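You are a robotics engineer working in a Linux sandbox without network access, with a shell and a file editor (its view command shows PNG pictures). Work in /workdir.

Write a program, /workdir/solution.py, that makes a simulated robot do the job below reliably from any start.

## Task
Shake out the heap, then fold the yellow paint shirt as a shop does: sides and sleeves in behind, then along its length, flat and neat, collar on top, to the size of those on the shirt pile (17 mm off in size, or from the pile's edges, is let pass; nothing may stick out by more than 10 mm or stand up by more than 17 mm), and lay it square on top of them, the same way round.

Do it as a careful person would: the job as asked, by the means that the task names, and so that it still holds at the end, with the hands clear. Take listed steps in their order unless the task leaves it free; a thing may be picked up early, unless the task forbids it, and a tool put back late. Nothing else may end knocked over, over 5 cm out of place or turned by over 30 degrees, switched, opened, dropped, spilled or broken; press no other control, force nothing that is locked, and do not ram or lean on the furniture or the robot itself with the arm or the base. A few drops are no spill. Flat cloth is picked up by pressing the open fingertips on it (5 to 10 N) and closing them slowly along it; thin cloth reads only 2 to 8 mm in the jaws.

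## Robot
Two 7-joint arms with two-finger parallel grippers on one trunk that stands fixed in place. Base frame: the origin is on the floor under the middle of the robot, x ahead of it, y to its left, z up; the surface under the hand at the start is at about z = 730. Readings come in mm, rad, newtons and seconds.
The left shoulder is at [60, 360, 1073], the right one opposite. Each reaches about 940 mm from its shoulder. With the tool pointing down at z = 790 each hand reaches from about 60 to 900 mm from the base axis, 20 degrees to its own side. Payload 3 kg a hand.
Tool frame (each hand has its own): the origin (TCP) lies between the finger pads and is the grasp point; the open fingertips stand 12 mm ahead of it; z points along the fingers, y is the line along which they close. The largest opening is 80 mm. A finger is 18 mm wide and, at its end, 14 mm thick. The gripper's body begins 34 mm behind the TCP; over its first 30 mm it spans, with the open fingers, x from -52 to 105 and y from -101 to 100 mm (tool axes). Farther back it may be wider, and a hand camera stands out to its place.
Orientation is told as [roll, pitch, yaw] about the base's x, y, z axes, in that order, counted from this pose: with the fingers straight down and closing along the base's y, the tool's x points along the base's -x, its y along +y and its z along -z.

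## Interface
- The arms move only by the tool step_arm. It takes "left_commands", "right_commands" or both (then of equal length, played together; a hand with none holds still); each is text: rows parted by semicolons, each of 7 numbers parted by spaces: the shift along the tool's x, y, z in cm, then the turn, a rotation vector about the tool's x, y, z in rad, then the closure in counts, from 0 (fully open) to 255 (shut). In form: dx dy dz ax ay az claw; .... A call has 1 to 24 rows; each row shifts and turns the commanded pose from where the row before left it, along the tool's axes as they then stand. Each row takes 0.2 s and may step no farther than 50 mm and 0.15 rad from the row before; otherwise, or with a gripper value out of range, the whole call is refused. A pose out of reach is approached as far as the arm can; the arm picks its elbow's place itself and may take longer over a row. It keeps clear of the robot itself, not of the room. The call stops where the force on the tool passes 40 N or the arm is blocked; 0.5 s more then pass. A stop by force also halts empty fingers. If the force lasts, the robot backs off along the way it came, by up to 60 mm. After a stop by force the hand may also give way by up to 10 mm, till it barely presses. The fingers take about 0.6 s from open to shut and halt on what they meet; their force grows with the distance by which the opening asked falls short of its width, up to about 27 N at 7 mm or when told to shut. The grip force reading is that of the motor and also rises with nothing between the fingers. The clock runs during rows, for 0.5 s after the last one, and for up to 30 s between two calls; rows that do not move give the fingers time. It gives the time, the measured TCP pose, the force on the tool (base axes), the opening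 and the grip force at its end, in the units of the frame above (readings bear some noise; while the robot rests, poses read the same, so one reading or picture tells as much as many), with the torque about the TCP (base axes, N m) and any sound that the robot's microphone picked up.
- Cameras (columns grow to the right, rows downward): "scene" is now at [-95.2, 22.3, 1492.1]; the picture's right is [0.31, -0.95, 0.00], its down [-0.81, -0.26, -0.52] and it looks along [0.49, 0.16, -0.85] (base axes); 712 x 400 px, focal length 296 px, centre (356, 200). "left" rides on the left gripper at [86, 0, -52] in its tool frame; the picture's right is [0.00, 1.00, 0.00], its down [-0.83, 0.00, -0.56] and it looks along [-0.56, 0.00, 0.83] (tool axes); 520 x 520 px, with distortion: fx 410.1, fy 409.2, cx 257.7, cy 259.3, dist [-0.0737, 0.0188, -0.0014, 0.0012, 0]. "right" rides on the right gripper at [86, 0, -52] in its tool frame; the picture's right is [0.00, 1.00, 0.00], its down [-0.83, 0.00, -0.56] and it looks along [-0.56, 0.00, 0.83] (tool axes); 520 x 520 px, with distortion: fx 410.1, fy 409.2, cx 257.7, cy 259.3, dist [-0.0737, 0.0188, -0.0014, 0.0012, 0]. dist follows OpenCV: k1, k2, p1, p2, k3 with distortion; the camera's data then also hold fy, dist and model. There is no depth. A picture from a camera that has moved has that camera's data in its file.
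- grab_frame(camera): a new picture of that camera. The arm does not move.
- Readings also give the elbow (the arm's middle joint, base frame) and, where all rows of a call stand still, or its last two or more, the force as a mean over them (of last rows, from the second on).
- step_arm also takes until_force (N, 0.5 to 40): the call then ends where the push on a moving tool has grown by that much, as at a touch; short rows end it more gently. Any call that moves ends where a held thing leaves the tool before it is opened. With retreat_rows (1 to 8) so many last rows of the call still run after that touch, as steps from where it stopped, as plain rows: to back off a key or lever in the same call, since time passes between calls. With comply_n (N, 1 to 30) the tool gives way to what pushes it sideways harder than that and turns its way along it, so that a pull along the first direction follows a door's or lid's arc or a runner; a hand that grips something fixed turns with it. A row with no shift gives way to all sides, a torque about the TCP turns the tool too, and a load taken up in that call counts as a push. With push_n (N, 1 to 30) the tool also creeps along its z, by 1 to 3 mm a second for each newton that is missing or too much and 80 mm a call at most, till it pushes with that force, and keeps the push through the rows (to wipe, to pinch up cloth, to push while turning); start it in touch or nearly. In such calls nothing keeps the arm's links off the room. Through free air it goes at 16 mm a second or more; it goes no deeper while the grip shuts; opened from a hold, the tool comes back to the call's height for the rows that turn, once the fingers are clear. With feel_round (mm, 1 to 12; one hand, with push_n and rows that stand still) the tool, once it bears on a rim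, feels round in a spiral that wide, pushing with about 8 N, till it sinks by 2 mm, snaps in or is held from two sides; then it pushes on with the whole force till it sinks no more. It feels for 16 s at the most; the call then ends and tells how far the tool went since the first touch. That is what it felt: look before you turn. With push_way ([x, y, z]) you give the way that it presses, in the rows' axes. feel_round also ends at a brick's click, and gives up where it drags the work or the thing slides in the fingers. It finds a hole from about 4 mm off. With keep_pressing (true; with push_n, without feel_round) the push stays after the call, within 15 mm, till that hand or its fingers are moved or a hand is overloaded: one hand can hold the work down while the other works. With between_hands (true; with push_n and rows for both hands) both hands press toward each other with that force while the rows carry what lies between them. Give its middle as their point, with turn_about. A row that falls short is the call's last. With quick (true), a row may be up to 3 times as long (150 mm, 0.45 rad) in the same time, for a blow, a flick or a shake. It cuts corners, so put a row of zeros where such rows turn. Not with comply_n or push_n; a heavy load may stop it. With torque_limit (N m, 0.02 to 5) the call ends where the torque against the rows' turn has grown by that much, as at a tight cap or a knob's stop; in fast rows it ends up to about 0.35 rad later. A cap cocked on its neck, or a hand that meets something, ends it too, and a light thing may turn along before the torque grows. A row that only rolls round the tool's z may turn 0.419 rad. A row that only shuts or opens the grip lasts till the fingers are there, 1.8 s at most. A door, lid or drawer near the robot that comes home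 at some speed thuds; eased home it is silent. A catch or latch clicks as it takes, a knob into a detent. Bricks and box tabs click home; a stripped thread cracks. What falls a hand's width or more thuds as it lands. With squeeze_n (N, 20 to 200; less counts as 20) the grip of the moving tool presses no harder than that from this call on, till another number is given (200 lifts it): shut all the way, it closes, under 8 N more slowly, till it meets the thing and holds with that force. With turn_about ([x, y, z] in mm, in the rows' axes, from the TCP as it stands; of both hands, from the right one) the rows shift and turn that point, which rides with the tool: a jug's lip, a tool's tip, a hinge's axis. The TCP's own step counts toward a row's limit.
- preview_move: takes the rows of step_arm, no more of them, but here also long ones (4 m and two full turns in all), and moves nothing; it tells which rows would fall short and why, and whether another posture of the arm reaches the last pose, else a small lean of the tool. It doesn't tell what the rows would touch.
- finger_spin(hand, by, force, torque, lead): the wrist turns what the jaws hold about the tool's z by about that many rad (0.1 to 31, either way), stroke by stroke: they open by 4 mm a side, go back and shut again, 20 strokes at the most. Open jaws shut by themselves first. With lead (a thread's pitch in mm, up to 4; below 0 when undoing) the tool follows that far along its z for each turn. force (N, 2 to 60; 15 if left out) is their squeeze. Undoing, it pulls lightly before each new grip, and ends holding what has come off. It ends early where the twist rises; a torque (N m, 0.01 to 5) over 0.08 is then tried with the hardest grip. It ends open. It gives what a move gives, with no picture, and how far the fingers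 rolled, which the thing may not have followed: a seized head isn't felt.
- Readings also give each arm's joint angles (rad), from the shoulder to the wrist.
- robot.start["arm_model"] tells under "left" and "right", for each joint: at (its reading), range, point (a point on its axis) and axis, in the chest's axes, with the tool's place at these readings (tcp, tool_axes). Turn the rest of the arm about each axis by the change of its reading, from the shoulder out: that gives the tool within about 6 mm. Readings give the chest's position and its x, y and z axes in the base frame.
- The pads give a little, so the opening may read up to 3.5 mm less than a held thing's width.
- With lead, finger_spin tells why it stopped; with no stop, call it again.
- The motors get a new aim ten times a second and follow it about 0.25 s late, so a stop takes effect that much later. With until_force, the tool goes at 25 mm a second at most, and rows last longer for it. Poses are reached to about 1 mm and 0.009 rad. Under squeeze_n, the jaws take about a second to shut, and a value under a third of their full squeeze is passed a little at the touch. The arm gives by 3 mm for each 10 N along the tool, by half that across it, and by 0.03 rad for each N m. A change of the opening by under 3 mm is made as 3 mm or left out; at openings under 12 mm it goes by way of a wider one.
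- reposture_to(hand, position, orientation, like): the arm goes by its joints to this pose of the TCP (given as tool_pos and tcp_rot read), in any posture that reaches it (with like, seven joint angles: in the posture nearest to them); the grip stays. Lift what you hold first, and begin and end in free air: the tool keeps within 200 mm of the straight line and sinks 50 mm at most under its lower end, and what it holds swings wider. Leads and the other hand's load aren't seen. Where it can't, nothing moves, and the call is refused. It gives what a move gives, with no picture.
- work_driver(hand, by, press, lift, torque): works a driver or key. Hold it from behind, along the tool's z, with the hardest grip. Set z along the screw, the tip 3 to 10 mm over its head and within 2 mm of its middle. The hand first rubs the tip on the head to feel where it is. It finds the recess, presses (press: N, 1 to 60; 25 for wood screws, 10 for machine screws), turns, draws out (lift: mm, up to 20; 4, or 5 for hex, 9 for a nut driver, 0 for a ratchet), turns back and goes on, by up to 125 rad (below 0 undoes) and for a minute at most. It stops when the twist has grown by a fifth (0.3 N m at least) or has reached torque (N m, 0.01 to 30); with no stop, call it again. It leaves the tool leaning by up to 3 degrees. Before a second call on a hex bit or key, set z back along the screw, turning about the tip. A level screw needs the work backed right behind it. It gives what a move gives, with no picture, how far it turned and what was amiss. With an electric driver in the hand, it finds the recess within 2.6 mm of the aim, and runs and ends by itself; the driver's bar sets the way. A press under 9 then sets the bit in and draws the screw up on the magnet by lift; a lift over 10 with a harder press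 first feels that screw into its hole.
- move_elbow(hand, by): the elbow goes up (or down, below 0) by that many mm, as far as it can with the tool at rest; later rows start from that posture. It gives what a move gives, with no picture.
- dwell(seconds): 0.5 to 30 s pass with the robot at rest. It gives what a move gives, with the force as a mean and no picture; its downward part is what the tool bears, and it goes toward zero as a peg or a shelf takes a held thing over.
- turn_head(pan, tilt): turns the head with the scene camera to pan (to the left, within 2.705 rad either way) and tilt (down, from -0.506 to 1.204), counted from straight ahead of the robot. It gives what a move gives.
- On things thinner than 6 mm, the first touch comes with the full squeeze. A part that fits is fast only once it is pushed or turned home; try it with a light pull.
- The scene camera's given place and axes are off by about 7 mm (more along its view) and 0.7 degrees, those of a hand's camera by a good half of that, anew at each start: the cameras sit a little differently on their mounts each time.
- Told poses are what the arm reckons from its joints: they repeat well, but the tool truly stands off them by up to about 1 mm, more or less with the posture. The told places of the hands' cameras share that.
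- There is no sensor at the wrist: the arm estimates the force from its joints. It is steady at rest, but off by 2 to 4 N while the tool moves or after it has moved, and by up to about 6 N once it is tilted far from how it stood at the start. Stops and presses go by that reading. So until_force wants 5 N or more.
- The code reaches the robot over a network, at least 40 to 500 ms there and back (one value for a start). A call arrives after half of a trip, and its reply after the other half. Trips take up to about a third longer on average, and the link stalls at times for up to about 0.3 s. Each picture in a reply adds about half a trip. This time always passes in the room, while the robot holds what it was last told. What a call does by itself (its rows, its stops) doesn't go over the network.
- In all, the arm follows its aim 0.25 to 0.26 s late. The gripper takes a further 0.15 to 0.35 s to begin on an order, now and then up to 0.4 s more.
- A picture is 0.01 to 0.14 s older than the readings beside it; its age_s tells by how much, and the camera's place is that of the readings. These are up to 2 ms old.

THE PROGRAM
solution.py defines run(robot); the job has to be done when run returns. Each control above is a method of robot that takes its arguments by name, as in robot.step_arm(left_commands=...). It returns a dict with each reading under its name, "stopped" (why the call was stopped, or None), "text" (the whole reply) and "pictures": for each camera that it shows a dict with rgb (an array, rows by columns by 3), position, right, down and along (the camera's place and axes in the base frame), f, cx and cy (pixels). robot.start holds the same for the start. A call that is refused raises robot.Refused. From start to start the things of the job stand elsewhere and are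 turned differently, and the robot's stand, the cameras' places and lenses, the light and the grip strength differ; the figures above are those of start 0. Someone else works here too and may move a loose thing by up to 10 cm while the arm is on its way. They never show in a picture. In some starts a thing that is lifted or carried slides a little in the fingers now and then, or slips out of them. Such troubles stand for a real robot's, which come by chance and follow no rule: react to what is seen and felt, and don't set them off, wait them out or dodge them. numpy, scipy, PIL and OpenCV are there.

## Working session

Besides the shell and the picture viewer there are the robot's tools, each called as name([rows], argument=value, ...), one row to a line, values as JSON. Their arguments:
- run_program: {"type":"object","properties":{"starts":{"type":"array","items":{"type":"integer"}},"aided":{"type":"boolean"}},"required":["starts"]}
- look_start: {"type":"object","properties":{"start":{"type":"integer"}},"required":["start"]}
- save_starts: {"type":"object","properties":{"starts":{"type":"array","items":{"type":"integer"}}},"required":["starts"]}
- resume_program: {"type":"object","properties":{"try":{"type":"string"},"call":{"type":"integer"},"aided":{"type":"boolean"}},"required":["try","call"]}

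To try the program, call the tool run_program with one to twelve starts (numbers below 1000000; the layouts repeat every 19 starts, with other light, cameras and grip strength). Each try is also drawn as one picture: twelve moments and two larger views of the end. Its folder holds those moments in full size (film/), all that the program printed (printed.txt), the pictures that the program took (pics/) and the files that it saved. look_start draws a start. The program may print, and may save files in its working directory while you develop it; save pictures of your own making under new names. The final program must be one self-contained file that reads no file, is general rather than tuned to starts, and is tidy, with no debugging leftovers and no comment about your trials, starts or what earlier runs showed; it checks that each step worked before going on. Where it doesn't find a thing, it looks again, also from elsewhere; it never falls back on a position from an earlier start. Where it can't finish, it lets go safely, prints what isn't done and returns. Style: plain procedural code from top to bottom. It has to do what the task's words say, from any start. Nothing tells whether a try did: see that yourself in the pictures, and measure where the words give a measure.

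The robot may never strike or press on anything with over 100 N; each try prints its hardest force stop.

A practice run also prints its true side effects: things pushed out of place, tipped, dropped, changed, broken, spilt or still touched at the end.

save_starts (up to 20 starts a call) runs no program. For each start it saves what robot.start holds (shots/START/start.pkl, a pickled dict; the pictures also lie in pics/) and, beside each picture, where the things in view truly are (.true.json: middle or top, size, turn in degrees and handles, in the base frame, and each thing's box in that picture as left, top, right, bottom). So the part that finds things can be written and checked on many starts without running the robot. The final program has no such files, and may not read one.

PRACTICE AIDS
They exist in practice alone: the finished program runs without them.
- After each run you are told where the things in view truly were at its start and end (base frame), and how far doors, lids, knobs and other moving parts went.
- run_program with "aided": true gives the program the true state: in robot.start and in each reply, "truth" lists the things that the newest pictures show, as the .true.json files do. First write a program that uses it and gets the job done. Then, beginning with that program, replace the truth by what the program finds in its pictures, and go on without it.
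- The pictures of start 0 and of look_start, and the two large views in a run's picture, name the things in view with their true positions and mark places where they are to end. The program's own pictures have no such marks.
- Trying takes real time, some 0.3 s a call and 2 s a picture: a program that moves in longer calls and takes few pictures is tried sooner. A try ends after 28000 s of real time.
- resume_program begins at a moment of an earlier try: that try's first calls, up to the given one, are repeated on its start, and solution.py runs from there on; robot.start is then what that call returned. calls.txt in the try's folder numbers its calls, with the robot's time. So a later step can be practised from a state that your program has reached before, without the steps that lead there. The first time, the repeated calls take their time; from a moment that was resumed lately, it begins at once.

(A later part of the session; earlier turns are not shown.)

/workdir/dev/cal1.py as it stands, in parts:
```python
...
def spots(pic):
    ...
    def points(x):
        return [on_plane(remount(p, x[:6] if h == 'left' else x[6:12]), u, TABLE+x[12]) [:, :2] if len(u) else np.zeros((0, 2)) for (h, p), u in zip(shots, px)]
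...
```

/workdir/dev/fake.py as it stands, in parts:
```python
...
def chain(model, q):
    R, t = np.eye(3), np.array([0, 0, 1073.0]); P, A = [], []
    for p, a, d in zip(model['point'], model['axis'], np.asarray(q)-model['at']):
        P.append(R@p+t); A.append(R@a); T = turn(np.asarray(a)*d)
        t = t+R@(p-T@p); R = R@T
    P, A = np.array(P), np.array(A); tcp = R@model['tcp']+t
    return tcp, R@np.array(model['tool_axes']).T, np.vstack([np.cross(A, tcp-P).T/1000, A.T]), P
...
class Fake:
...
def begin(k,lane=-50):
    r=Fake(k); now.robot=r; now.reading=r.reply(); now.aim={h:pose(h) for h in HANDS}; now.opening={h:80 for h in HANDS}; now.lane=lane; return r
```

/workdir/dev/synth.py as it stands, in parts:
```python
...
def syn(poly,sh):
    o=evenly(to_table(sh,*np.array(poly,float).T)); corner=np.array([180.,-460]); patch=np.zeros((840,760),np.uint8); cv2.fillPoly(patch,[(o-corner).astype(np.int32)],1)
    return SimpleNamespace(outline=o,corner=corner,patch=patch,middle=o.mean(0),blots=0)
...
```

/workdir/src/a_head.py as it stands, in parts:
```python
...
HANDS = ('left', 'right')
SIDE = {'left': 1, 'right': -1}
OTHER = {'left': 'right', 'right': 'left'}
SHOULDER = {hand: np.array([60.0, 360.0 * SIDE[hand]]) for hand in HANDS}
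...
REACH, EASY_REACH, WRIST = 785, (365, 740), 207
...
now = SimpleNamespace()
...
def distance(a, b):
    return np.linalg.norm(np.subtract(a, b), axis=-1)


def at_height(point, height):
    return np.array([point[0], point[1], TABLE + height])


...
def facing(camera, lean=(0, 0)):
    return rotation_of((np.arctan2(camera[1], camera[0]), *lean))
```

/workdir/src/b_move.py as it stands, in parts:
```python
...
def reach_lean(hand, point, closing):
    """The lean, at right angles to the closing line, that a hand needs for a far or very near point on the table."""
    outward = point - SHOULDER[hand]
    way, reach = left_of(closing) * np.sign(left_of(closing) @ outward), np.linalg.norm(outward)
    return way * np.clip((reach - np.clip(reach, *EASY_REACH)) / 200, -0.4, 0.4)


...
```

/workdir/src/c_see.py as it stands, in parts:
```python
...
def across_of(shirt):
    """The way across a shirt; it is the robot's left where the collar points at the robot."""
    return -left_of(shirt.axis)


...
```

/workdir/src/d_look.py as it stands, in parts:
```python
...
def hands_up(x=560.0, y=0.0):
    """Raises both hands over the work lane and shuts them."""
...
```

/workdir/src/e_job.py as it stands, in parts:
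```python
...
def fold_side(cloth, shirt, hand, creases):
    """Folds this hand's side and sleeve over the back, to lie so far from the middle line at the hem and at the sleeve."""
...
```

```bash
cd /workdir; for s in 40 44; do echo "#### $s"; grep -v -e '^TRUTH' -e '^STATE' -e '^  File' -e '^    [a-z_]' runs/016_start$s/log.txt | tail -26 | cut -c1-330; done
```

```text
#### 40
     T top_z=756 own_corners=[[751, 97, 753], [751, -199, 743], [435, -287, 743], [434, 188, 731]] lies_open=0.99 neck=[334, -50, 732]
[74] t=138.6 real=777 step_arm  fold_side>pinch>pinch
     l [737.6, 97.8, 745.0] aim [736.7  97.9 741.7] F [-0.5, 0.8, 5.7] w 33.8 q [ 0.   1.1  0.4  1.3 -0.5  0.8 -2.5] ey 313.9
     r [439.0, 186.3, 746.8] aim [437.9 185.  743.9] F [-0.3, 1.3, 3.8] w 34.0 q [ 0.2  1.2  1.   1.7 -1.6  1.  -1.3] ey -231.0
     T top_z=748 own_corners=[[749, 93, 746], [751, -199, 743], [435, -287, 743], [434, 189, 731]] lies_open=0.99 neck=[334, -50, 732]
[75] t=140.0 real=786 step_arm  pinch>pinch>set_opening
     l [737.1, 96.4, 744.9] aim [736.7  97.9 741.7] F [-1.1, -0.9, 6.9] w 2.3 q [ 0.   1.1  0.4  1.3 -0.5  0.8 -2.5] ey 312.8
     r [439.4, 185.9, 746.8] aim [437.9 185.  743.9] F [0.0, 0.1, 5.3] w 2.3 q [ 0.2  1.2  0.9  1.7 -1.6  1.  -1.3] ey -232.1
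     T top_z=750 own_corners=[[752, 96, 740], [755, -185, 743], [435, -275, 745], [436, 186, 733]] lies_open=0.97 neck=[336, -37, 732]
[76] t=142.5 real=806 step_arm  fold_sides>fold_side>turn_over
     l [733.3, 38.5, 783.1] aim [731.6   6.7 764.8] F [-0.8, 0.5, 1.4] w 2.3 q [ 0.6  1.  -0.1  1.3 -0.4  0.8 -2.3] ey 198.0
     r [438.8, 62.5, 848.4] aim [438.8 -59.8 778.5] F [-0.4, 1.0, -0.5] w 2.3 q [-0.4  1.   1.2  2.2 -1.5  0.7 -1.4] ey -400.8
     ! right hand out of reach, approached as far as the arm can: row 6 (row 6: the arm would meet the other arm; short by 37.0 mm and 0.087 rad)
     T top_z=850 own_corners=[[749, 39, 781], [754, -185, 743], [435, -275, 745], [433, 66, 836]] lies_open=0.84 neck=[336, -38, 732]
CRASH Traceback (most recent call last):
         ~~~~^^^^^^^
                   ~~~~~~~~~~^^^^^^^^^^^^^^^^^^^^^^^^^^^^^^
                                   ~^^^^^^^^^
    ~~~~~~~~~^^^^^^^^^^^^^^^^^^^^^^^^^^^^^^^^^^
                                   ~^^^^^^^^^
    ~~~~~~~~~^^^^^^^^^^^^^^^^^^^^^^^^^^^^^^^^^^^^^^^^
               for (name, (point, rotation)), height in zip(in_file(shirt, hand, ends, SIDE_LEAN).items(), SIDE_HEIGHTS)})
               ^^^^^^^^^^^^^^^^^^^^^^^^^^^^^^^^^^^^^^^^^^^^^^^^^^^^^^^^^^^^^^^^^^^^^^^^^^^^^^^^^^^^^^^^^^^^^^^^^^^^^^^^^^^
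    ~~~~^^^^^^^
<run_path>.Setback: a move was out of reach

#### 44
[74] t=135.5 real=792 step_arm  fold_side>pinch>pinch
     l [736.1, 100.0, 744.7] aim [734.8 100.1 741.7] F [1.3, -0.2, 7.1] w 33.9 q [ 0.   1.1  0.4  1.4 -0.5  0.8 -2.5] ey 314.9
     r [443.8, 172.5, 746.4] aim [445.3 172.6 743.9] F [-1.5, -0.5, 8.7] w 34.2 q [ 0.2  1.2  1.   1.7 -1.6  1.  -1.3] ey -243.1
     T top_z=750 own_corners=[[755, 102, 744], [751, -199, 740], [449, -288, 731], [442, 176, 731]] lies_open=0.96 neck=[332, -58, 734]
[75] t=137.2 real=804 step_arm  pinch>pinch>set_opening
     l [736.0, 98.9, 744.9] aim [734.8 100.1 741.7] F [1.2, -2.2, 7.2] w 2.4 q [ 0.   1.1  0.4  1.3 -0.5  0.8 -2.5] ey 314.9
     r [444.7, 172.3, 746.3] aim [445.3 172.6 743.9] F [0.8, 1.4, 6.8] w 3.3 q [ 0.2  1.2  1.   1.7 -1.6  1.  -1.3] ey -243.1
     T top_z=749 own_corners=[[758, 101, 743], [753, -186, 740], [440, -277, 731], [443, 173, 731]] lies_open=0.95 neck=[332, -44, 734]
[76] t=139.1 real=820 step_arm  fold_sides>fold_side>turn_over
     l [731.5, 55.6, 780.8] aim [730.6   7.9 764.8] F [-0.6, -2.6, -0.5] w 2.4 q [ 0.2  1.   0.3  1.3 -0.7  0.9 -2.3] ey 260.1
     r [446.7, 67.1, 835.3] aim [448.4 -49.1 778.5] F [0.9, -1.1, -0.2] w 3.3 q [-0.4  1.   1.2  2.2 -1.5  0.7 -1.4] ey -389.9
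     ! right hand out of reach, approached as far as the arm can: row 5 (row 5: the arm would meet the other arm; short by 11.0 mm and 0.035 rad)
     ! stopped in row 6 (left hand): the arm was blocked (arm near the other arm); the commanded pose is now the measured one
     T top_z=838 own_corners=[[753, 57, 783], [753, -186, 740], [440, -277, 731], [443, 71, 821]] lies_open=0.84 neck=[331, -44, 733]
CRASH Traceback (most recent call last):
         ~~~~^^^^^^^
                   ~~~~~~~~~~^^^^^^^^^^^^^^^^^^^^^^^^^^^^^^
                                   ~^^^^^^^^^
    ~~~~~~~~~^^^^^^^^^^^^^^^^^^^^^^^^^^^^^^^^^^
                                   ~^^^^^^^^^
    ~~~~~~~~~^^^^^^^^^^^^^^^^^^^^^^^^^^^^^^^^^^^^^^^^
               for (name, (point, rotation)), height in zip(in_file(shirt, hand, ends, SIDE_LEAN).items(), SIDE_HEIGHTS)})
               ^^^^^^^^^^^^^^^^^^^^^^^^^^^^^^^^^^^^^^^^^^^^^^^^^^^^^^^^^^^^^^^^^^^^^^^^^^^^^^^^^^^^^^^^^^^^^^^^^^^^^^^^^^^
    ~~~~^^^^^^^
<run_path>.Setback: stopped in row 6 (left hand): the arm was blocked (arm near the other arm); the commanded pose is now the measured one
```

```bash
cd /workdir; for s in 41 46 55; do echo "#### $s"; grep -v -e '^TRUTH' -e '^STATE' -e '^  File' -e '^    [a-z_]' runs/016_start$s/log.txt | tail -18 | cut -c1-330; done
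```

```text
#### 41
     l [724.1, 153.4, 788.8] aim [725.  152.6 790. ] F [0.4, -0.2, -0.3] w 40.2 q [ 0.1  1.2  0.2  0.9 -0.1  1.5 -1.3] ey 293.9
     r [725.4, -252.6, 788.7] aim [ 725.  -252.6  790. ] F [-0.3, -0.1, 0.8] w 39.6 q [-0.4  1.3  1.   1.1 -0.9  1.6 -1.1] ey -418.1
     T top_z=773 own_corners=[[482, -217, 738], [526, 97, 732], [709, 133, 733], [731, -269, 752]] lies_open=0.6 neck=[640, -71, 736]
[38] t=62.1 real=524 step_arm  spread_out>shake_and_lay>let_go
     l [744.8, 153.3, 801.5] aim [750.  152.6 870. ] F [2.0, 0.0, -0.9] w 40.2 q [ 0.2  1.4  0.2  0.5 -0.1  1.7 -1.3] ey 278.0
     r [750.4, -251.8, 803.4] aim [ 750.  -252.6  870. ] F [-0.5, 0.4, 0.5] w 39.6 q [-0.3  1.4  1.   0.8 -0.8  1.7 -1.2] ey -379.2
     ! left hand out of reach, approached as far as the arm can: row 2 (row 2: the arm is stretched; short by 4.0 mm and 0.0 rad)
     T top_z=773 own_corners=[[482, -217, 738], [526, 97, 732], [709, 133, 733], [731, -269, 752]] lies_open=0.6 neck=[640, -71, 736]
CRASH Traceback (most recent call last):
         ~~~~^^^^^^^
                   ~~~~~~~~~~^^
                                   ~^^^^^^^^^
    ~~~~~~~~~~~~~^^
    ~~~~~~^^^^^^^^^^^^^^^^^^^^^^^^^^^^^^^^^^^^^^^^^
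    ~~~~^^^^^^^^^^^^^^^^^^^^^^^^^^^^^^^^^^^^^^^^^^^^^^^^^^^^^^^^^^^^^^^^^^^^^^^^^^^^^^^
    ~~~~^^^^^^^^^^^^^^^^^^
<run_path>.Setback: a move was out of reach

#### 46
     l [725.2, 153.4, 788.9] aim [725. 153. 790.] F [-0.6, -2.3, 2.6] w 40.3 q [ 0.1  1.2  0.2  0.9 -0.1  1.5 -1.3] ey 294.0
     r [724.9, -252.7, 789.7] aim [ 725. -253.  790.] F [-2.2, 0.3, -0.5] w 39.8 q [-0.4  1.3  1.   1.1 -0.9  1.6 -1.1] ey -419.0
     T top_z=776 own_corners=[[461, 116, 732], [499, -193, 735], [721, -231, 737], [723, 167, 742]] lies_open=0.65 neck=[650, -23, 732]
[38] t=60.2 real=531 step_arm  spread_out>shake_and_lay>let_go
     l [745.4, 153.6, 801.3] aim [750. 153. 870.] F [-1.3, -0.2, 2.0] w 40.3 q [ 0.2  1.4  0.2  0.5 -0.1  1.7 -1.3] ey 278.0
     r [750.0, -252.5, 804.3] aim [ 750. -253.  870.] F [-2.3, 0.2, -0.7] w 39.8 q [-0.3  1.4  1.   0.8 -0.9  1.7 -1.2] ey -379.1
     ! left hand out of reach, approached as far as the arm can: row 2 (row 2: the arm is stretched; short by 6.0 mm and 0.0 rad)
     T top_z=775 own_corners=[[461, 116, 732], [499, -193, 735], [721, -231, 737], [723, 167, 742]] lies_open=0.65 neck=[650, -23, 732]
CRASH Traceback (most recent call last):
         ~~~~^^^^^^^
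                   ~~~~~~~~~~^^
                                   ~^^^^^^^^^
    ~~~~~~~~~~~~~^^
    ~~~~~~^^^^^^^^^^^^^^^^^^^^^^^^^^^^^^^^^^^^^^^^^
    ~~~~^^^^^^^^^^^^^^^^^^^^^^^^^^^^^^^^^^^^^^^^^^^^^^^^^^^^^^^^^^^^^^^^^^^^^^^^^^^^^^^
    ~~~~^^^^^^^^^^^^^^^^^^
<run_path>.Setback: a move was out of reach

#### 55
     T top_z=775 own_corners=[[424, 134, 732], [427, -184, 740], [687, -227, 732], [698, 112, 744]] lies_open=0.59 neck=[570, -45, 732]
[45] t=72.7 real=530 grab_frame right pinch>check_unmoved>picture_from
     T top_z=775 own_corners=[[424, 134, 732], [427, -184, 740], [687, -227, 732], [698, 112, 744]] lies_open=0.59 neck=[570, -45, 732]
[46] t=75.0 real=539 step_arm  spread_out>pinch>pinch
     l [427.3, 115.1, 744.9] aim [426.9 114.2 741.7] F [-0.8, 0.9, 0.5] w 37.8 q [ 0.3  0.5  0.2  2.5 -0.6  0.2 -0.6] ey 285.0
     r [432.9, -161.3, 746.4] aim [ 431.9 -162.2  741.7] F [-1.1, 0.2, 2.4] w 37.8 q [-0.5  0.7  0.8  2.5 -1.3  0.5 -0.2] ey -435.9
     ! stopped in row 4 (right hand): the force on the tool passed its limit at 40 N (the readings are from after the stop); the commanded pose is now the measured one
     T top_z=775 own_corners=[[423, 134, 733], [428, -183, 740], [687, -227, 732], [698, 112, 744]] lies_open=0.59 neck=[570, -45, 732]
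CRASH Traceback (most recent call last):
         ~~~~^^^^^^^
                   ~~~~~~~~~~^^
                                   ~^^^^^^^^^
    ~~~~~^^^^^^^^^^^^^^^^^^^^^^^^^^^^^^^^^^^^^^^^^^^^^^^^^^^^^^^^^^^^^^^^^^^^^^^^^^^^^^^^^^^^^^^^^^^^
    ~~~~~~^^^^^^^^^^^^^^^^^^^^^^^
    ~~~~^^^^^^^^^^^^^^^^^^^^^^^^^^^^^^^^^^^^^^^^^^^^^^^^^^^^^^^^^
    ~~~~^^^^^^^^^^^^^^^^^^
<run_path>.Setback: stopped in row 4 (right hand): the force on the tool passed its limit at 40 N (the readings are from after the stop); the commanded pose is now the measured one
```

```bash
cd /workdir; for s in 38 39 40 42 44 47 49 50 53; do echo "#### $s"; grep -A4 'turn_over$' runs/016_start$s/log.txt | grep -v '^     T' | cut -c1-190|tail -n +2; done; tail -3 runs/016_start40/calls.txt | cut -c1-600; grep -h 'other arm' runs/015*/log.txt runs/01[0-4]*/log.txt runs/00*/log.txt | cut -c1-150 | sort | uniq -c | head
```

```text
#### 38
     l [730.8, 31.6, 787.2] aim [730.6   1.5 764.9] F [0.5, -1.8, -0.8] w 2.2 q [ 0.1  1.2  0.7  1.2 -1.2  1.2 -2. ] ey 279.9
     r [466.9, 17.2, 820.3] aim [468.3 -28.4 778.8] F [-0.9, -0.3, -1.2] w 2.5 q [-0.6  1.1  1.1  2.2 -1.5  0.6 -1.5] ey -451.9
     ! left hand out of reach, approached as far as the arm can: row 6 (row 6: the arm would meet the other arm; short by 14.0 mm and 0.087 rad)
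     ! right hand out of reach, approached as far as the arm can: row 6 (row 6: the arm would meet the other arm; short by 22.0 mm and 0.07 rad)
--
  File "solution.py", line 642, in turn_over
    play(paths)
    ~~~~^^^^^^^
  File "solution.py", line 142, in play
    raise Setback(reply['stopped'] or 'a move was out of reach')
#### 39
     l [732.5, 63.7, 784.2] aim [731.9  33.1 764.6] F [0.6, -1.1, -1.0] w 2.4 q [-0.   1.2  0.8  1.3 -1.2  1.2 -2.1] ey 304.0
     r [445.8, 54.6, 842.4] aim [450.5 -30.7 778.5] F [-0.2, -0.8, -0.8] w 3.0 q [-0.4  1.   1.2  2.2 -1.5  0.6 -1.5] ey -414.1
     ! left hand out of reach, approached as far as the arm can: row 6 (row 6: the arm would meet the other arm; short by 8.0 mm and 0.052 rad)
     ! right hand out of reach, approached as far as the arm can: row 6 (row 6: the arm would meet the other arm; short by 29.0 mm and 0.07 rad)
--
  File "solution.py", line 642, in turn_over
    play(paths)
    ~~~~^^^^^^^
  File "solution.py", line 142, in play
    raise Setback(reply['stopped'] or 'a move was out of reach')
#### 40
     l [733.3, 38.5, 783.1] aim [731.6   6.7 764.8] F [-0.8, 0.5, 1.4] w 2.3 q [ 0.6  1.  -0.1  1.3 -0.4  0.8 -2.3] ey 198.0
     r [438.8, 62.5, 848.4] aim [438.8 -59.8 778.5] F [-0.4, 1.0, -0.5] w 2.3 q [-0.4  1.   1.2  2.2 -1.5  0.7 -1.4] ey -400.8
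     ! right hand out of reach, approached as far as the arm can: row 6 (row 6: the arm would meet the other arm; short by 37.0 mm and 0.087 rad)
--
  File "solution.py", line 642, in turn_over
    play(paths)
    ~~~~^^^^^^^
  File "solution.py", line 142, in play
    raise Setback(reply['stopped'] or 'a move was out of reach')
#### 42
     l [730.2, 41.6, 782.3] aim [729.8  12.  764.7] F [0.6, -1.0, -0.3] w 2.3 q [-0.   1.2  0.9  1.3 -1.4  1.3 -2. ] ey 306.2
     r [435.0, 18.7, 844.1] aim [437.4 -53.4 778.5] F [0.1, -0.6, 0.5] w 2.3 q [-0.6  1.   1.2  2.3 -1.5  0.6 -1.5] ey -453.1
     ! left hand out of reach, approached as far as the arm can: row 7 (row 7: the arm would meet the other arm; short by 10.0 mm and 0.07 rad)
     ! right hand out of reach, approached as far as the arm can: row 7 (row 7: the arm would meet the other arm; short by 24.0 mm and 0.052 rad)
--
  File "solution.py", line 642, in turn_over
    play(paths)
    ~~~~^^^^^^^
  File "solution.py", line 142, in play
    raise Setback(reply['stopped'] or 'a move was out of reach')
#### 44
     l [731.5, 55.6, 780.8] aim [730.6   7.9 764.8] F [-0.6, -2.6, -0.5] w 2.4 q [ 0.2  1.   0.3  1.3 -0.7  0.9 -2.3] ey 260.1
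     r [446.7, 67.1, 835.3] aim [448.4 -49.1 778.5] F [0.9, -1.1, -0.2] w 3.3 q [-0.4  1.   1.2  2.2 -1.5  0.7 -1.4] ey -389.9
     ! right hand out of reach, approached as far as the arm can: row 5 (row 5: the arm would meet the other arm; short by 11.0 mm and 0.035 rad)
     ! stopped in row 6 (left hand): the arm was blocked (arm near the other arm); the commanded pose is now the measured one
--
  File "solution.py", line 642, in turn_over
    play(paths)
    ~~~~^^^^^^^
  File "solution.py", line 142, in play
    raise Setback(reply['stopped'] or 'a move was out of reach')
#### 47
     l [726.1, 24.4, 779.4] aim [727.1  15.2 764.8] F [-2.8, -0.3, 1.1] w 2.4 q [ 0.1  1.3  0.9  1.2 -1.5  1.4 -1.9] ey 274.8
     r [432.0, -34.8, 831.0] aim [434.6 -69.  778.5] F [0.4, -0.6, -1.6] w 2.8 q [-0.8  1.1  1.2  2.4 -1.4  0.5 -1.7] ey -510.0
     ! right hand out of reach, approached as far as the arm can: row 8 (row 8: the arm would meet the other arm; short by 12.0 mm and 0.017 rad)
--
  File "solution.py", line 642, in turn_over
    play(paths)
    ~~~~^^^^^^^
  File "solution.py", line 142, in play
    raise Setback(reply['stopped'] or 'a move was out of reach')
#### 49
     l [725.2, 63.5, 782.5] aim [726.4  42.7 764.4] F [-0.4, 0.1, 1.0] w 2.4 q [-0.   1.2  0.9  1.2 -1.4  1.4 -2. ] ey 308.9
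     r [436.6, 32.5, 847.2] aim [443.6 -42.  778.5] F [-2.2, -0.4, 1.1] w 2.4 q [-0.6  1.   1.2  2.3 -1.4  0.6 -1.6] ey -444.0
     ! right hand out of reach, approached as far as the arm can: row 7 (row 7: the arm would meet the other arm; short by 25.0 mm and 0.052 rad)
--
  File "solution.py", line 642, in turn_over
    play(paths)
    ~~~~^^^^^^^
  File "solution.py", line 142, in play
    raise Setback(reply['stopped'] or 'a move was out of reach')
#### 50
     l [729.2, 42.7, 779.2] aim [728.6  12.8 764.7] F [-0.4, -0.4, 1.0] w 2.3 q [ 0.6  1.  -0.1  1.3 -0.4  0.9 -2.3] ey 199.7
     r [433.9, 59.0, 849.8] aim [436.9 -63.8 778.5] F [0.3, 1.3, 0.4] w 2.3 q [-0.4  1.   1.2  2.2 -1.5  0.7 -1.4] ey -406.8
     ! right hand out of reach, approached as far as the arm can: row 6 (row 6: the arm would meet the other arm; short by 36.0 mm and 0.087 rad)
--
  File "solution.py", line 642, in turn_over
    play(paths)
    ~~~~^^^^^^^
  File "solution.py", line 142, in play
    raise Setback(reply['stopped'] or 'a move was out of reach')
#### 53
     l [768.7, 73.2, 783.5] aim [769.9  23.  765. ] F [1.4, -1.2, 1.3] w 2.8 q [ 0.3  1.1  0.3  1.2 -0.7  0.9 -2.3] ey 256.1
     r [477.7, 90.2, 839.8] aim [487.1 -58.1 778.7] F [-1.7, -0.6, 1.8] w 2.4 q [-0.3  1.   1.2  2.  -1.5  0.8 -1.5] ey -372.9
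     ! right hand out of reach, approached as far as the arm can: row 5 (row 5: the arm would meet the other arm; short by 28.0 mm and 0.07 rad)
--
  File "solution.py", line 642, in turn_over
    play(paths)
    ~~~~^^^^^^^
  File "solution.py", line 142, in play
    raise Setback(reply['stopped'] or 'a move was out of reach')
74 138.6 s step_arm
75 140.0 s step_arm
76 142.5 s step_arm
      1      ! left hand out of reach, approached as far as the arm can: row 1 (row 1: the arm would meet the other arm; short by 13.0 mm and 0.035 rad)
      1      ! left hand out of reach, approached as far as the arm can: row 1 (row 1: the arm would meet the other arm; short by 15.0 mm and 0.0 rad)
      1      ! left hand out of reach, approached as far as the arm can: row 1 (row 1: the arm would meet the other arm; short by 16.0 mm and 0.0 rad)
      1      ! left hand out of reach, approached as far as the arm can: row 1 (row 1: the arm would meet the other arm; short by 26.0 mm and 0.0 rad)
      1      ! left hand out of reach, approached as far as the arm can: row 1 (row 1: the arm would meet the other arm; short by 36.0 mm and 0.0 rad)
      1      ! left hand out of reach, approached as far as the arm can: row 1 (row 1: the arm would meet the other arm; short by 38.0 mm and 0.0 rad)
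      1      ! left hand out of reach, approached as far as the arm can: row 1 (row 1: the arm would meet the other arm; short by 6.0 mm and 0.0 rad)
      1      ! left hand out of reach, approached as far as the arm can: row 1 (row 1: the arm would meet the other arm; short by 6.0 mm and 0.052 rad)
      2      ! left hand out of reach, approached as far as the arm can: row 1 (row 1: the arm would meet the other arm; short by 7.0 mm and 0.0 rad)
      1      ! left hand out of reach, approached as far as the arm can: row 16 (row 16: the arm would meet the other arm; short by 19.0 mm and 0.035 rad)
```

```bash
cd /workdir; grep -A3 'turn_over$' runs/015_start0/log.txt runs/015_start2/log.txt runs/012_start30/log.txt | grep -v '     T' | cut -d/ -f3- | cut -c1-190; python - <<'E'
import pickle
s=pickle.load(open('shots/0/start.pkl','rb')); m=s['arm_model']['left']
for k,v in m.items(): print(k,v)
E
```

```text
log.txt:[39] t=110.9 real=501 step_arm  fold_sides>fold_side>turn_over
log.txt-     l [475.7, -35.0, 753.5] aim [475.3 -35.7 752.2] F [0.1, 0.4, -0.8] w 2.3 q [ 0.5  0.7  0.2  2.1 -1.2  0.3 -1.4] ey 221.0
log.txt-     r [776.0, -69.2, 751.5] aim [776.8 -69.  751.3] F [0.6, -0.7, 2.1] w 2.3 q [ 0.2  1.1  0.3  1.2 -0.5  0.7 -2.5] ey -277.1
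--
log.txt:[57] t=133.4 real=574 step_arm  fold_sides>fold_side>turn_over
log.txt-     l [774.8, 81.7, 750.8] aim [774.7  81.5 751.1] F [1.6, -1.0, -0.5] w 2.9 q [ 0.1  1.1  0.4  1.2 -0.6  0.8 -2.5] ey 293.2
log.txt-     r [474.6, 9.9, 758.3] aim [474.7  10.  758.2] F [0.3, -0.7, -0.4] w 3.0 q [ 0.6  0.6  0.   2.2 -1.1  0.2 -1.4] ey -214.0
--
log.txt:[77] t=156.8 real=655 step_arm  _run_code>fold_length>turn_over
log.txt-     l [447.8, 60.0, 766.1] aim [448.4  60.5 765.9] F [1.7, -0.9, -2.7] w 3.2 q [ 1.4  0.8 -0.9  2.4 -1.  -0.4  0.3] ey 115.1
log.txt-     r [443.8, -75.0, 765.5] aim [444.3 -75.5 765.9] F [1.8, -2.7, 2.8] w 2.7 q [ 1.3  0.7 -0.7  2.6 -0.6 -0.4 -0.2] ey -138.8
at [0.09931, -0.44192, 0.12078, 2.63231, 0.06458, 0.95086, 0.17174]
range [[-2.86234, 2.86234], [-1.72788, 1.72788], [-2.86234, 2.86234], [0.10472, 3.03687], [-2.86234, 2.86234], [-0.57596, 3.12414], [-3.64774, 2.07694]]
point [[60.0, 360.0, 0.0], [60.0, 360.0, 0.0], [-74.5, 373.4, 285.6], [-1.8, 356.2, 320.7], [352.1, 289.5, 164.0], [352.1, 289.5, 164.0], [438.7, 274.5, 56.9]]
axis [[0.0, 0.0, -1.0], [0.0992, 0.9951, 0.0], [0.4256, -0.0424, -0.9039], [0.2068, 0.977, 0.0515], [-0.8011, 0.1389, 0.5822], [0.1702, 0.9854, -0.0009], [0.0017, 0.0007, 1.0]]
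slides [False, False, False, False, False, False, False]
tcp [438.5, 274.4, -43.1]
tool_axes [[-1.0, -0.0007, 0.0017], [-0.0007, 1.0, -0.0007], [-0.0017, -0.0007, -1.0]]
```

```bash
cd /workdir; cat > /tmp/col.py <<'E'
import re,glob
for f in ('src/a_head.py','src/b_move.py','dev/fake.py'): exec(open(f).read())
np.set_printoptions(precision=2,suppress=True,linewidth=200)
M=Fake(0).M
def parts(model,q):
    t,Q,J,P=chain(model,q); A=J[3:].T; u=np.linspace(0,1,25)[:,None]
    seg=lambda a,b:a+(b-a)*u
    return {'up':seg(P[1],P[2]),'elb':seg(P[2],P[3]),'fore':seg(P[4]+A[4]*384,P[4]),'wr':seg(P[5],P[6]),'fl':seg(P[6]-Q[:,2]*110,t-Q[:,2]*60),
            'body':seg(t-Q[:,2]*70+Q[:,1]*70,t-Q[:,2]*70-Q[:,1]*70),'cam':seg(t-Q[:,2]*60,t-Q[:,2]*60+Q[:,0]*86)}
def gaps(ql,qr):
    a,b=parts(M['left'],ql),parts(M['right'],qr)
    return sorted((round(np.linalg.norm(x[:,None]-y,axis=2).min()),i,j) for i,x in a.items() for j,y in b.items())
def recon(h,line):
    m=re.search(r'\[(.*?)\] aim.* q \[(.*?)\] ey (\S+)',line); p=np.array(eval(m[1])); q0=np.array(m[2].split(),float); ey=float(m[3])
    def c(q):
        t,Q,J,P=chain(M[h],q); return [*(t-p)/2,(P[3][1]-ey)/2,*(q-q0)/0.03]
    return least_squares(c,q0).x
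if __name__=='__main__':
  t,Q,J,P=chain(M['left'],M['left']['at']); print(P,t,J[3:].T)
  for f in sorted(glob.glob('runs/0*/log.txt')):
    L=open(f).read().split('\n')
    for i,l in enumerate(L):
        if l.startswith('     l ') and L[i+1].startswith('     r ') and ' ey ' in l and (('other arm' in L[i+2]) or 'turn_over' in L[i-1] and 'fold_side' in L[i-1] and f>'runs/012'):
            ql,qr=recon('left',l),recon('right',L[i+1]); print(f[5:-8],'HIT' if 'other arm' in L[i+2] else 'ok ',L[i-1].split()[-1][-22:],gaps(ql,qr)[:3])
E
python /tmp/col.py
```

```text
[[  60.   360.  1073. ]
 [  60.   360.  1073. ]
 [ -74.5  373.4 1358.6]
 [  -1.8  356.2 1393.7]
 [ 352.1  289.5 1237. ]
 [ 352.1  289.5 1237. ]
 [ 438.7  274.5 1129.9]] [ 438.5  274.4 1029.9] [[ 0.    0.   -1.  ]
 [ 0.1   1.    0.  ]
 [ 0.43 -0.04 -0.9 ]
 [ 0.21  0.98  0.05]
 [-0.8   0.14  0.58]
 [ 0.17  0.99 -0.  ]
 [ 0.    0.    1.  ]]
007_start1 HIT ep>fold_side>turn_over [(227, 'fl', 'fore'), (227, 'fl', 'wr'), (228, 'fl', 'elb')]
007_start1 HIT dry_job>step [(227, 'fl', 'fore'), (227, 'fl', 'wr'), (232, 'fl', 'elb')]
007_start11 HIT ep>fold_side>turn_over [(215, 'fl', 'fore'), (215, 'fl', 'wr'), (235, 'wr', 'fore')]
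007_start11 HIT dry_job>step [(215, 'fl', 'fore'), (215, 'fl', 'wr'), (242, 'fl', 'elb')]
007_start15 HIT ep>fold_side>turn_over [(223, 'fl', 'elb'), (234, 'fl', 'fore'), (234, 'fl', 'wr')]
007_start15 HIT dry_job>step [(221, 'fl', 'elb'), (236, 'fl', 'fore'), (236, 'fl', 'wr')]
007_start5 HIT ep>fold_side>turn_over [(223, 'fl', 'fore'), (223, 'fl', 'wr'), (230, 'fl', 'elb')]
007_start5 HIT dry_job>step [(220, 'fl', 'fore'), (220, 'fl', 'wr'), (240, 'fl', 'elb')]
008_start20 HIT es>fold_side>turn_over [(129, 'fore', 'cam'), (133, 'wr', 'cam'), (171, 'fore', 'fl')]
012_start30 ok  es>fold_side>turn_over [(189, 'cam', 'wr'), (190, 'cam', 'fore'), (221, 'cam', 'fl')]
012_start30 ok  es>fold_side>turn_over [(214, 'wr', 'cam'), (218, 'fore', 'cam'), (225, 'body', 'cam')]
015_start6 ok  a>>fold_side>turn_over [(198, 'cam', 'wr'), (203, 'cam', 'fore'), (217, 'cam', 'fl')]
016_start38 HIT es>fold_side>turn_over [(143, 'wr', 'cam'), (155, 'fore', 'cam'), (158, 'fl', 'cam')]
016_start39 HIT es>fold_side>turn_over [(154, 'fore', 'cam'), (154, 'wr', 'cam'), (186, 'fl', 'cam')]
016_start40 HIT es>fold_side>turn_over [(121, 'fore', 'cam'), (127, 'wr', 'cam'), (145, 'fore', 'fl')]
016_start42 HIT es>fold_side>turn_over [(153, 'wr', 'cam'), (154, 'fore', 'cam'), (174, 'fl', 'cam')]
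016_start44 HIT es>fold_side>turn_over [(147, 'fore', 'cam'), (148, 'wr', 'cam'), (192, 'fl', 'cam')]
016_start47 HIT es>fold_side>turn_over [(153, 'wr', 'cam'), (158, 'fore', 'cam'), (161, 'fl', 'cam')]
016_start49 HIT es>fold_side>turn_over [(155, 'wr', 'cam'), (156, 'fore', 'cam'), (180, 'fl', 'cam')]
016_start50 HIT es>fold_side>turn_over [(127, 'fore', 'cam'), (133, 'wr', 'cam'), (150, 'fore', 'fl')]
016_start53 HIT es>fold_side>turn_over [(131, 'fore', 'cam'), (135, 'wr', 'cam'), (169, 'fore', 'fl')]
```

```bash
cd /workdir; cat > /tmp/side.py <<'E'
import sys,itertools
for f in ('src/a_head.py','src/b_move.py','src/c_see.py','src/d_look.py','src/e_job.py','dev/fake.py','dev/synth.py'): exec(open(f).read())
exec(open('/tmp/col.py').read().split("M=Fake(0).M")[1].split("def recon")[0]); M=Fake(0).M
np.set_printoptions(precision=1,suppress=True,linewidth=250)
check_unmoved=lambda *a:None; check_hold=lambda *a:None; dbg=lambda *a:None
LOG=[]
def gap(M,ql,qr):
    g=gaps(ql,qr); cam=min(x for x in g if 'cam' in x); oth=min(x for x in g if 'cam' not in x)
    low=999
    for h,q in (('left',ql),('right',qr)):
        t,Q,_,_=chain(M[h],q); low=min(low,min((t+Q@[x,y,-34])[2]-730 for x in (-52,105) for y in (-101,101)))
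    LOG.append((cam,oth,low)); return 999
P=dict(flip=False,duck=0.32,easy=740,lean=(0.5,0.5),back=0)
def in_file(shirt, far_hand, points, lean=0.0):
    outward, near_hand = SIDE[far_hand] * across_of(shirt), OTHER[far_hand]
    lf,ln=(P['lean'] if lean>0.3 else (lean,lean))
    global EASY_REACH
    EASY_REACH=(365,P['easy'])
    far_lean = reach_lean(far_hand, points[0] - lf * WRIST * outward, outward)
    duck = P['duck'] * np.clip((distance(points[1], SHOULDER[near_hand]) - 520) / 100, P['back'], 1)
    return {far_hand: (points[0], facing(-shirt.axis, far_lean + lf * outward)),
            near_hand: (points[1], facing(shirt.axis*(1 if P['flip'] else -1), -duck * shirt.axis + ln * outward))}
def apart(spots):
    return {hand: (at_height((np.clip(point[0], 460, 720), now.lane + 125 * SIDE[hand]), 200), facing(R[:2,0]*[1,0])) for hand, (point, R) in spots.items()}
def trial(hemx,lane,hand):
    r=begin(0,lane); r.verbose=False; hands_up(); LOG.clear(); r.trace.clear()
    sh=SimpleNamespace(hem=np.array([hemx,lane*1.]),axis=np.array([-1.,0]))
    L=[(0,160),(255,160),(270,205),(318,245),(360,205),(430,55)]; R=[(u,-v) for u,v in L[::-1]]
    c=syn(L+R,sh); err=''
    try: fold_side(c,sh,hand,np.array([86,92]))
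    except Setback as e: err='SETBACK'
    T=r.trace
    return f"{hand[0]} cam{min(l[0] for l in LOG)[0]} {min(l[1] for l in LOG)} low{min(l[2] for l in LOG):.0f} err{max(t[1] for t in T):.0f} m{min(t[3] for t in T):.2f} ey{max(t[2] for t in T if t[0]=='left'):.0f}{err}"
if __name__=='__main__':
  for v in eval(sys.argv[1]):
    P0=dict(P); P.update(v)
    for hemx in (755,800): print(v,hemx,*[trial(hemx,-50,h) for h in HANDS],sep=' | ',flush=True)
    P.update(P0)
E
(python /tmp/side.py "[{},dict(easy=775),dict(easy=775,lean=(0.3,0.5)),dict(easy=775,lean=(0.3,0.5),back=1)]" > /tmp/p0.txt & python /tmp/side.py "[dict(flip=True),dict(flip=True,duck=0.15,easy=775),dict(flip=True,duck=0.15,easy=775,lean=(0.35,0.4))]" > /tmp/p1.txt; wait); cat /tmp/p0.txt /tmp/p1.txt
```

```text
{} | 755 | l cam62 (33, 'body', 'fore') low-1 err0 m0.50 ey331 | r cam181 (223, 'fl', 'elb') low10 err0 m0.32 ey404
{} | 800 | l cam57 (26, 'body', 'fore') low-4 err0 m0.34 ey325 | r cam156 (188, 'fl', 'elb') low1 err0 m0.25 ey401
{'easy': 775} | 755 | l cam62 (33, 'body', 'fore') low7 err0 m0.37 ey331 | r cam187 (223, 'fl', 'elb') low14 err0 m0.32 ey404
{'easy': 775} | 800 | l cam57 (12, 'fore', 'fore') low-92 err469 m0.00 ey325SETBACK | r cam172 (188, 'fl', 'elb') low9 err0 m0.25 ey401
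{'easy': 775, 'lean': (0.3, 0.5)} | 755 | l cam62 (33, 'body', 'fore') low27 err0 m0.45 ey331 | r cam186 (223, 'fl', 'elb') low25 err0 m0.32 ey404
{'easy': 775, 'lean': (0.3, 0.5)} | 800 | l cam57 (26, 'body', 'fore') low25 err0 m0.39 ey325 | r cam179 (188, 'fl', 'elb') low20 err0 m0.25 ey401
{'easy': 775, 'lean': (0.3, 0.5), 'back': 1} | 755 | l cam62 (33, 'body', 'fore') low16 err0 m0.40 ey331 | r cam190 (223, 'fl', 'elb') low12 err23 m0.00 ey392
{'easy': 775, 'lean': (0.3, 0.5), 'back': 1} | 800 | l cam57 (26, 'body', 'fore') low16 err0 m0.39 ey325 | r cam181 (188, 'fl', 'elb') low16 err183 m0.00 ey322SETBACK
{'flip': True} | 755 | l cam155 (100, 'body', 'fore') low-1 err1 m0.00 ey331 | r cam263 (223, 'fl', 'elb') low10 err0 m0.32 ey406
{'flip': True} | 800 | l cam170 (111, 'body', 'fore') low-4 err0 m0.00 ey325 | r cam236 (188, 'fl', 'elb') low1 err0 m0.25 ey398
{'flip': True, 'duck': 0.15, 'easy': 775} | 755 | l cam155 (100, 'body', 'fore') low7 err0 m0.02 ey331 | r cam263 (225, 'fl', 'elb') low14 err0 m0.39 ey384
{'flip': True, 'duck': 0.15, 'easy': 775} | 800 | l cam149 (98, 'body', 'fore') low-92 err469 m0.00 ey325SETBACK | r cam246 (197, 'fl', 'elb') low9 err0 m0.30 ey372
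{'flip': True, 'duck': 0.15, 'easy': 775, 'lean': (0.35, 0.4)} | 755 | l cam155 (100, 'body', 'fore') low27 err0 m0.04 ey331 | r cam262 (225, 'fl', 'elb') low27 err0 m0.41 ey362
{'flip': True, 'duck': 0.15, 'easy': 775, 'lean': (0.35, 0.4)} | 800 | l cam170 (111, 'body', 'fore') low18 err0 m0.12 ey325 | r cam253 (197, 'fl', 'elb') low27 err0 m0.31 ey353
```

```bash
cd /workdir; cat > /tmp/side2.py <<'E'
exec(open('/tmp/side.py').read().split("if __name__")[0])
_g=gap
def gap(M,ql,qr):
    _g(M,ql,qr); print(chain(M['left'],ql)[0].round(),chain(M['right'],qr)[0].round(),LOG[-1][:2],round(LOG[-1][2]),ql,qr); return 999
P.update(eval(sys.argv[1])); print(trial(float(sys.argv[2]),-50,sys.argv[3]))
E
python /tmp/side2.py "{}" 755 left | tail -n +2 | awk 'NR%2==0' | cut -c1-200
```

```text
[ 585.  138. 1116.] [ 545. -238. 1116.] ((227, 'cam', 'fore'), (166, 'body', 'fore')) 404 [-0.   0.1  0.5  1.8 -0.2  1.3 -1.3] [-1.4  0.5  1.9  2.1 -0.7  1.5 -1.1]
[ 609.  127. 1082.] [ 529. -227. 1082.] ((163, 'cam', 'fore'), (99, 'body', 'fore')) 370 [-0.   0.2  0.5  1.8 -0.3  1.3 -1.5] [-1.4  0.6  1.9  2.2 -0.7  1.4 -1.2]
[ 634.  115. 1048.] [ 514. -215. 1048.] ((103, 'cam', 'fore'), (42, 'body', 'fore')) 338 [-0.   0.3  0.5  1.7 -0.3  1.2 -1.7] [-1.3  0.7  1.9  2.3 -0.8  1.3 -1.4]
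[ 658.  104. 1015.] [ 498. -204. 1015.] ((62, 'cam', 'fore'), (40, 'body', 'fore')) 308 [-0.   0.4  0.5  1.7 -0.3  1.2 -1.9] [-1.3  0.8  1.8  2.3 -0.9  1.3 -1.5]
[683.  92. 981.] [ 483. -192.  981.] ((80, 'cam', 'fore'), (80, 'body', 'fore')) 278 [-0.   0.6  0.6  1.6 -0.4  1.1 -2.1] [-1.3  0.8  1.8  2.4 -0.9  1.2 -1.7]
[708.  81. 947.] [ 468. -181.  947.] ((134, 'cam', 'fore'), (134, 'fl', 'fore')) 249 [-0.   0.7  0.6  1.5 -0.4  1.1 -2.4] [-1.2  0.9  1.7  2.5 -1.   1.1 -1.9]
[721.  78. 921.] [ 457. -135.  922.] ((197, 'cam', 'fore'), (197, 'fl', 'fore')) 224 [-0.   0.8  0.6  1.4 -0.5  1.1 -2.5] [-1.1  0.9  1.6  2.5 -1.1  1.1 -1.9]
[724.  85. 904.] [452. -56. 905.] ((205, 'body', 'cam'), (245, 'wr', 'fore')) 203 [-0.   0.8  0.6  1.5 -0.5  1.  -2.5] [-0.8  0.8  1.5  2.4 -1.2  1.  -1.7]
[726.  92. 887.] [447.  23. 888.] ((205, 'body', 'cam'), (247, 'fore', 'fore')) 182 [-0.   0.8  0.6  1.5 -0.5  1.  -2.5] [-0.5  0.8  1.3  2.2 -1.3  1.  -1.5]
[729.  98. 869.] [442. 103. 871.] ((195, 'wr', 'cam'), (223, 'fore', 'fl')) 161 [-0.   0.8  0.5  1.5 -0.5  1.  -2.5] [-0.2  0.9  1.2  2.  -1.3  1.  -1.4]
[731. 105. 852.] [436. 182. 854.] ((197, 'fore', 'cam'), (211, 'fore', 'fl')) 140 [-0.   0.9  0.5  1.5 -0.5  1.  -2.5] [ 0.1  1.   1.1  1.8 -1.4  1.1 -1.3]
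[731. 105. 763.] [436. 182. 765.] ((201, 'fore', 'cam'), (229, 'fore', 'fl')) 51 [-0.   1.   0.5  1.4 -0.5  0.8 -2.5] [ 0.2  1.1  1.   1.8 -1.5  1.  -1.3]
[731. 105. 742.] [436. 182. 744.] ((202, 'fore', 'cam'), (232, 'fore', 'fl')) 30 [ 0.   1.1  0.5  1.4 -0.6  0.8 -2.5] [ 0.2  1.2  0.9  1.7 -1.6  1.  -1.3]
[731. 105. 738.] [436. 182. 741.] ((202, 'fore', 'cam'), (233, 'fore', 'fl')) 27 [ 0.   1.1  0.5  1.4 -0.6  0.8 -2.5] [ 0.2  1.2  0.9  1.7 -1.6  1.  -1.3]
[731.  96. 758.] [437. 159. 793.] ((176, 'fore', 'cam'), (210, 'fore', 'fl')) 55 [ 0.   1.   0.4  1.4 -0.6  0.8 -2.4] [ 0.1  1.1  1.   1.9 -1.5  1.  -1.3]
[730.  71. 774.] [438. 100. 832.] ((153, 'fore', 'cam'), (198, 'fore', 'fl')) 54 [ 0.2  1.   0.4  1.4 -0.7  0.9 -2.3] [-0.2  1.   1.1  2.1 -1.5  0.8 -1.3]
[729.  41. 783.] [439.  26. 844.] ((143, 'fore', 'cam'), (186, 'fore', 'body')) 40 [ 0.3  1.   0.3  1.3 -0.8  1.  -2.2] [-0.5  1.   1.2  2.3 -1.5  0.6 -1.5]
[728.  17. 779.] [440. -33. 823.] ((145, 'wr', 'cam'), (178, 'fore', 'body')) 19 [ 0.5  1.1  0.2  1.2 -0.9  1.1 -2.1] [-0.7  1.   1.1  2.4 -1.5  0.4 -1.6]
[727.   7. 765.] [440. -56. 779.] ((158, 'wr', 'cam'), (189, 'fore', 'body')) -1 [ 0.5  1.1  0.2  1.1 -0.9  1.1 -2.1] [-0.8  1.1  1.   2.4 -1.6  0.4 -1.7]
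[727.  -5. 772.] [440. -68. 786.] ((157, 'wr', 'cam'), (187, 'fore', 'body')) 6 [ 0.5  1.1  0.2  1.1 -0.9  1.1 -2.1] [-0.8  1.1  1.   2.4 -1.5  0.4 -1.7]
[727. -18. 812.] [440. -81. 826.] ((155, 'wr', 'cam'), (182, 'fore', 'body')) 46 [ 0.5  1.1  0.2  1.1 -0.9  1.2 -2.1] [-0.9  1.   1.1  2.5 -1.4  0.4 -1.8]
[726.   1. 862.] [ 444. -100.  873.] ((181, 'wr', 'cam'), (204, 'fore', 'body')) 109 [ 0.4  0.9  0.3  1.2 -0.8  1.1 -2.2] [-1.1  1.   1.3  2.5 -1.2  0.6 -1.9]
[723.  38. 896.] [ 452. -137.  901.] ((205, 'body', 'cam'), (206, 'fl', 'fore')) 172 [ 0.2  0.8  0.4  1.4 -0.6  1.1 -2.3] [-1.2  0.9  1.5  2.5 -1.1  0.8 -2. ]
[720.  75. 930.] [ 460. -175.  930.] ((170, 'cam', 'fore'), (170, 'body', 'fore')) 234 [ 0.   0.7  0.5  1.4 -0.4  1.1 -2.5] [-1.2  0.8  1.7  2.5 -1.   1.  -2. ]
```

```bash
cd /workdir; sed -i "s/seg(P\[4\]+A\[4\]\*384,P\[4\])/seg(P[4]+A[4]*384*np.sign(A[4]@(P[3]-P[4])),P[4])/" /tmp/col.py; python /tmp/col.py | tail -n +14 | cut -c1-150; (python /tmp/side.py "[{},dict(easy=775,lean=(0.3,0.5)),dict(easy=775,lean=(0.3,0.35))]" > /tmp/p0.txt & python /tmp/side.py "[dict(flip=True),dict(flip=True,duck=0.15,easy=765,lean=(0.35,0.4)),dict(flip=True,duck=0.0,easy=765,lean=(0.35,0.4))]" > /tmp/p1.txt; wait); cat /tmp/p0.txt /tmp/p1.txt
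```

```text
007_start1 HIT ep>fold_side>turn_over [(151, 'fl', 'fore'), (210, 'wr', 'fore'), (224, 'fore', 'fore')]
007_start1 HIT dry_job>step [(153, 'fl', 'fore'), (214, 'wr', 'fore'), (225, 'fore', 'fore')]
007_start11 HIT ep>fold_side>turn_over [(150, 'fl', 'fore'), (211, 'wr', 'fore'), (215, 'fl', 'wr')]
007_start11 HIT dry_job>step [(149, 'fl', 'fore'), (212, 'wr', 'fore'), (215, 'fl', 'wr')]
007_start15 HIT ep>fold_side>turn_over [(156, 'fl', 'fore'), (215, 'wr', 'fore'), (223, 'fl', 'elb')]
007_start15 HIT dry_job>step [(155, 'fl', 'fore'), (215, 'wr', 'fore'), (221, 'fl', 'elb')]
007_start5 HIT ep>fold_side>turn_over [(148, 'fl', 'fore'), (208, 'wr', 'fore'), (218, 'fore', 'fore')]
007_start5 HIT dry_job>step [(154, 'fl', 'fore'), (215, 'wr', 'fore'), (220, 'fl', 'wr')]
008_start20 HIT es>fold_side>turn_over [(129, 'fore', 'cam'), (133, 'wr', 'cam'), (171, 'fore', 'fl')]
012_start30 ok  es>fold_side>turn_over [(189, 'cam', 'wr'), (191, 'cam', 'fore'), (221, 'cam', 'fl')]
012_start30 ok  es>fold_side>turn_over [(214, 'wr', 'cam'), (218, 'fore', 'cam'), (225, 'body', 'cam')]
015_start6 ok  a>>fold_side>turn_over [(198, 'cam', 'wr'), (203, 'cam', 'fore'), (217, 'cam', 'fl')]
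016_start38 HIT es>fold_side>turn_over [(143, 'wr', 'cam'), (155, 'fore', 'cam'), (158, 'fl', 'cam')]
016_start39 HIT es>fold_side>turn_over [(154, 'fore', 'cam'), (154, 'wr', 'cam'), (186, 'fl', 'cam')]
016_start40 HIT es>fold_side>turn_over [(121, 'fore', 'cam'), (127, 'wr', 'cam'), (145, 'fore', 'fl')]
016_start42 HIT es>fold_side>turn_over [(153, 'wr', 'cam'), (154, 'fore', 'cam'), (174, 'fl', 'cam')]
016_start44 HIT es>fold_side>turn_over [(147, 'fore', 'cam'), (148, 'wr', 'cam'), (192, 'fl', 'cam')]
016_start47 HIT es>fold_side>turn_over [(153, 'wr', 'cam'), (158, 'fore', 'cam'), (161, 'fl', 'cam')]
016_start49 HIT es>fold_side>turn_over [(155, 'wr', 'cam'), (156, 'fore', 'cam'), (180, 'fl', 'cam')]
016_start50 HIT es>fold_side>turn_over [(127, 'fore', 'cam'), (133, 'wr', 'cam'), (150, 'fore', 'fl')]
016_start53 HIT es>fold_side>turn_over [(131, 'fore', 'cam'), (135, 'wr', 'cam'), (169, 'fore', 'fl')]
{} | 755 | l cam142 (178, 'fore', 'body') low-1 err0 m0.50 ey331 | r cam175 (216, 'fl', 'fore') low10 err0 m0.32 ey404
{} | 800 | l cam125 (152, 'fore', 'body') low-4 err0 m0.34 ey325 | r cam153 (185, 'fl', 'fore') low1 err0 m0.25 ey401
{'easy': 775, 'lean': (0.3, 0.5)} | 755 | l cam168 (209, 'fore', 'body') low27 err0 m0.45 ey331 | r cam179 (216, 'fl', 'fore') low25 err0 m0.32 ey404
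{'easy': 775, 'lean': (0.3, 0.5)} | 800 | l cam146 (176, 'fore', 'body') low25 err0 m0.39 ey325 | r cam163 (185, 'fl', 'fore') low20 err0 m0.25 ey401
{'easy': 775, 'lean': (0.3, 0.35)} | 755 | l cam167 (205, 'fore', 'fl') low27 err0 m0.45 ey331 | r cam178 (216, 'fl', 'fore') low26 err0 m0.41 ey359
{'easy': 775, 'lean': (0.3, 0.35)} | 800 | l cam144 (174, 'fore', 'fl') low25 err0 m0.39 ey325 | r cam163 (185, 'fl', 'fore') low26 err0 m0.31 ey354
{'flip': True} | 755 | l cam214 (178, 'fore', 'body') low-1 err1 m0.00 ey331 | r cam251 (216, 'fl', 'fore') low10 err0 m0.32 ey406
{'flip': True} | 800 | l cam192 (152, 'fore', 'body') low-4 err0 m0.00 ey325 | r cam227 (186, 'fl', 'fore') low1 err0 m0.25 ey398
{'flip': True, 'duck': 0.15, 'easy': 765, 'lean': (0.35, 0.4)} | 755 | l cam231 (179, 'fore', 'fl') low25 err0 m0.04 ey331 | r cam246 (186, 'fl', 'fore') low27 err0 m0.41 ey362
{'flip': True, 'duck': 0.15, 'easy': 765, 'lean': (0.35, 0.4)} | 800 | l cam204 (151, 'fore', 'fl') low15 err0 m0.12 ey325 | r cam225 (158, 'fl', 'fore') low26 err0 m0.34 ey353
{'flip': True, 'duck': 0.0, 'easy': 765, 'lean': (0.35, 0.4)} | 755 | l cam227 (154, 'fore', 'fl') low25 err0 m0.15 ey331 | r cam240 (161, 'fl', 'fore') low31 err0 m0.41 ey354
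{'flip': True, 'duck': 0.0, 'easy': 765, 'lean': (0.35, 0.4)} | 800 | l cam201 (129, 'fore', 'fl') low15 err0 m0.19 ey325 | r cam219 (135, 'fl', 'fore') low26 err0 m0.34 ey348
```

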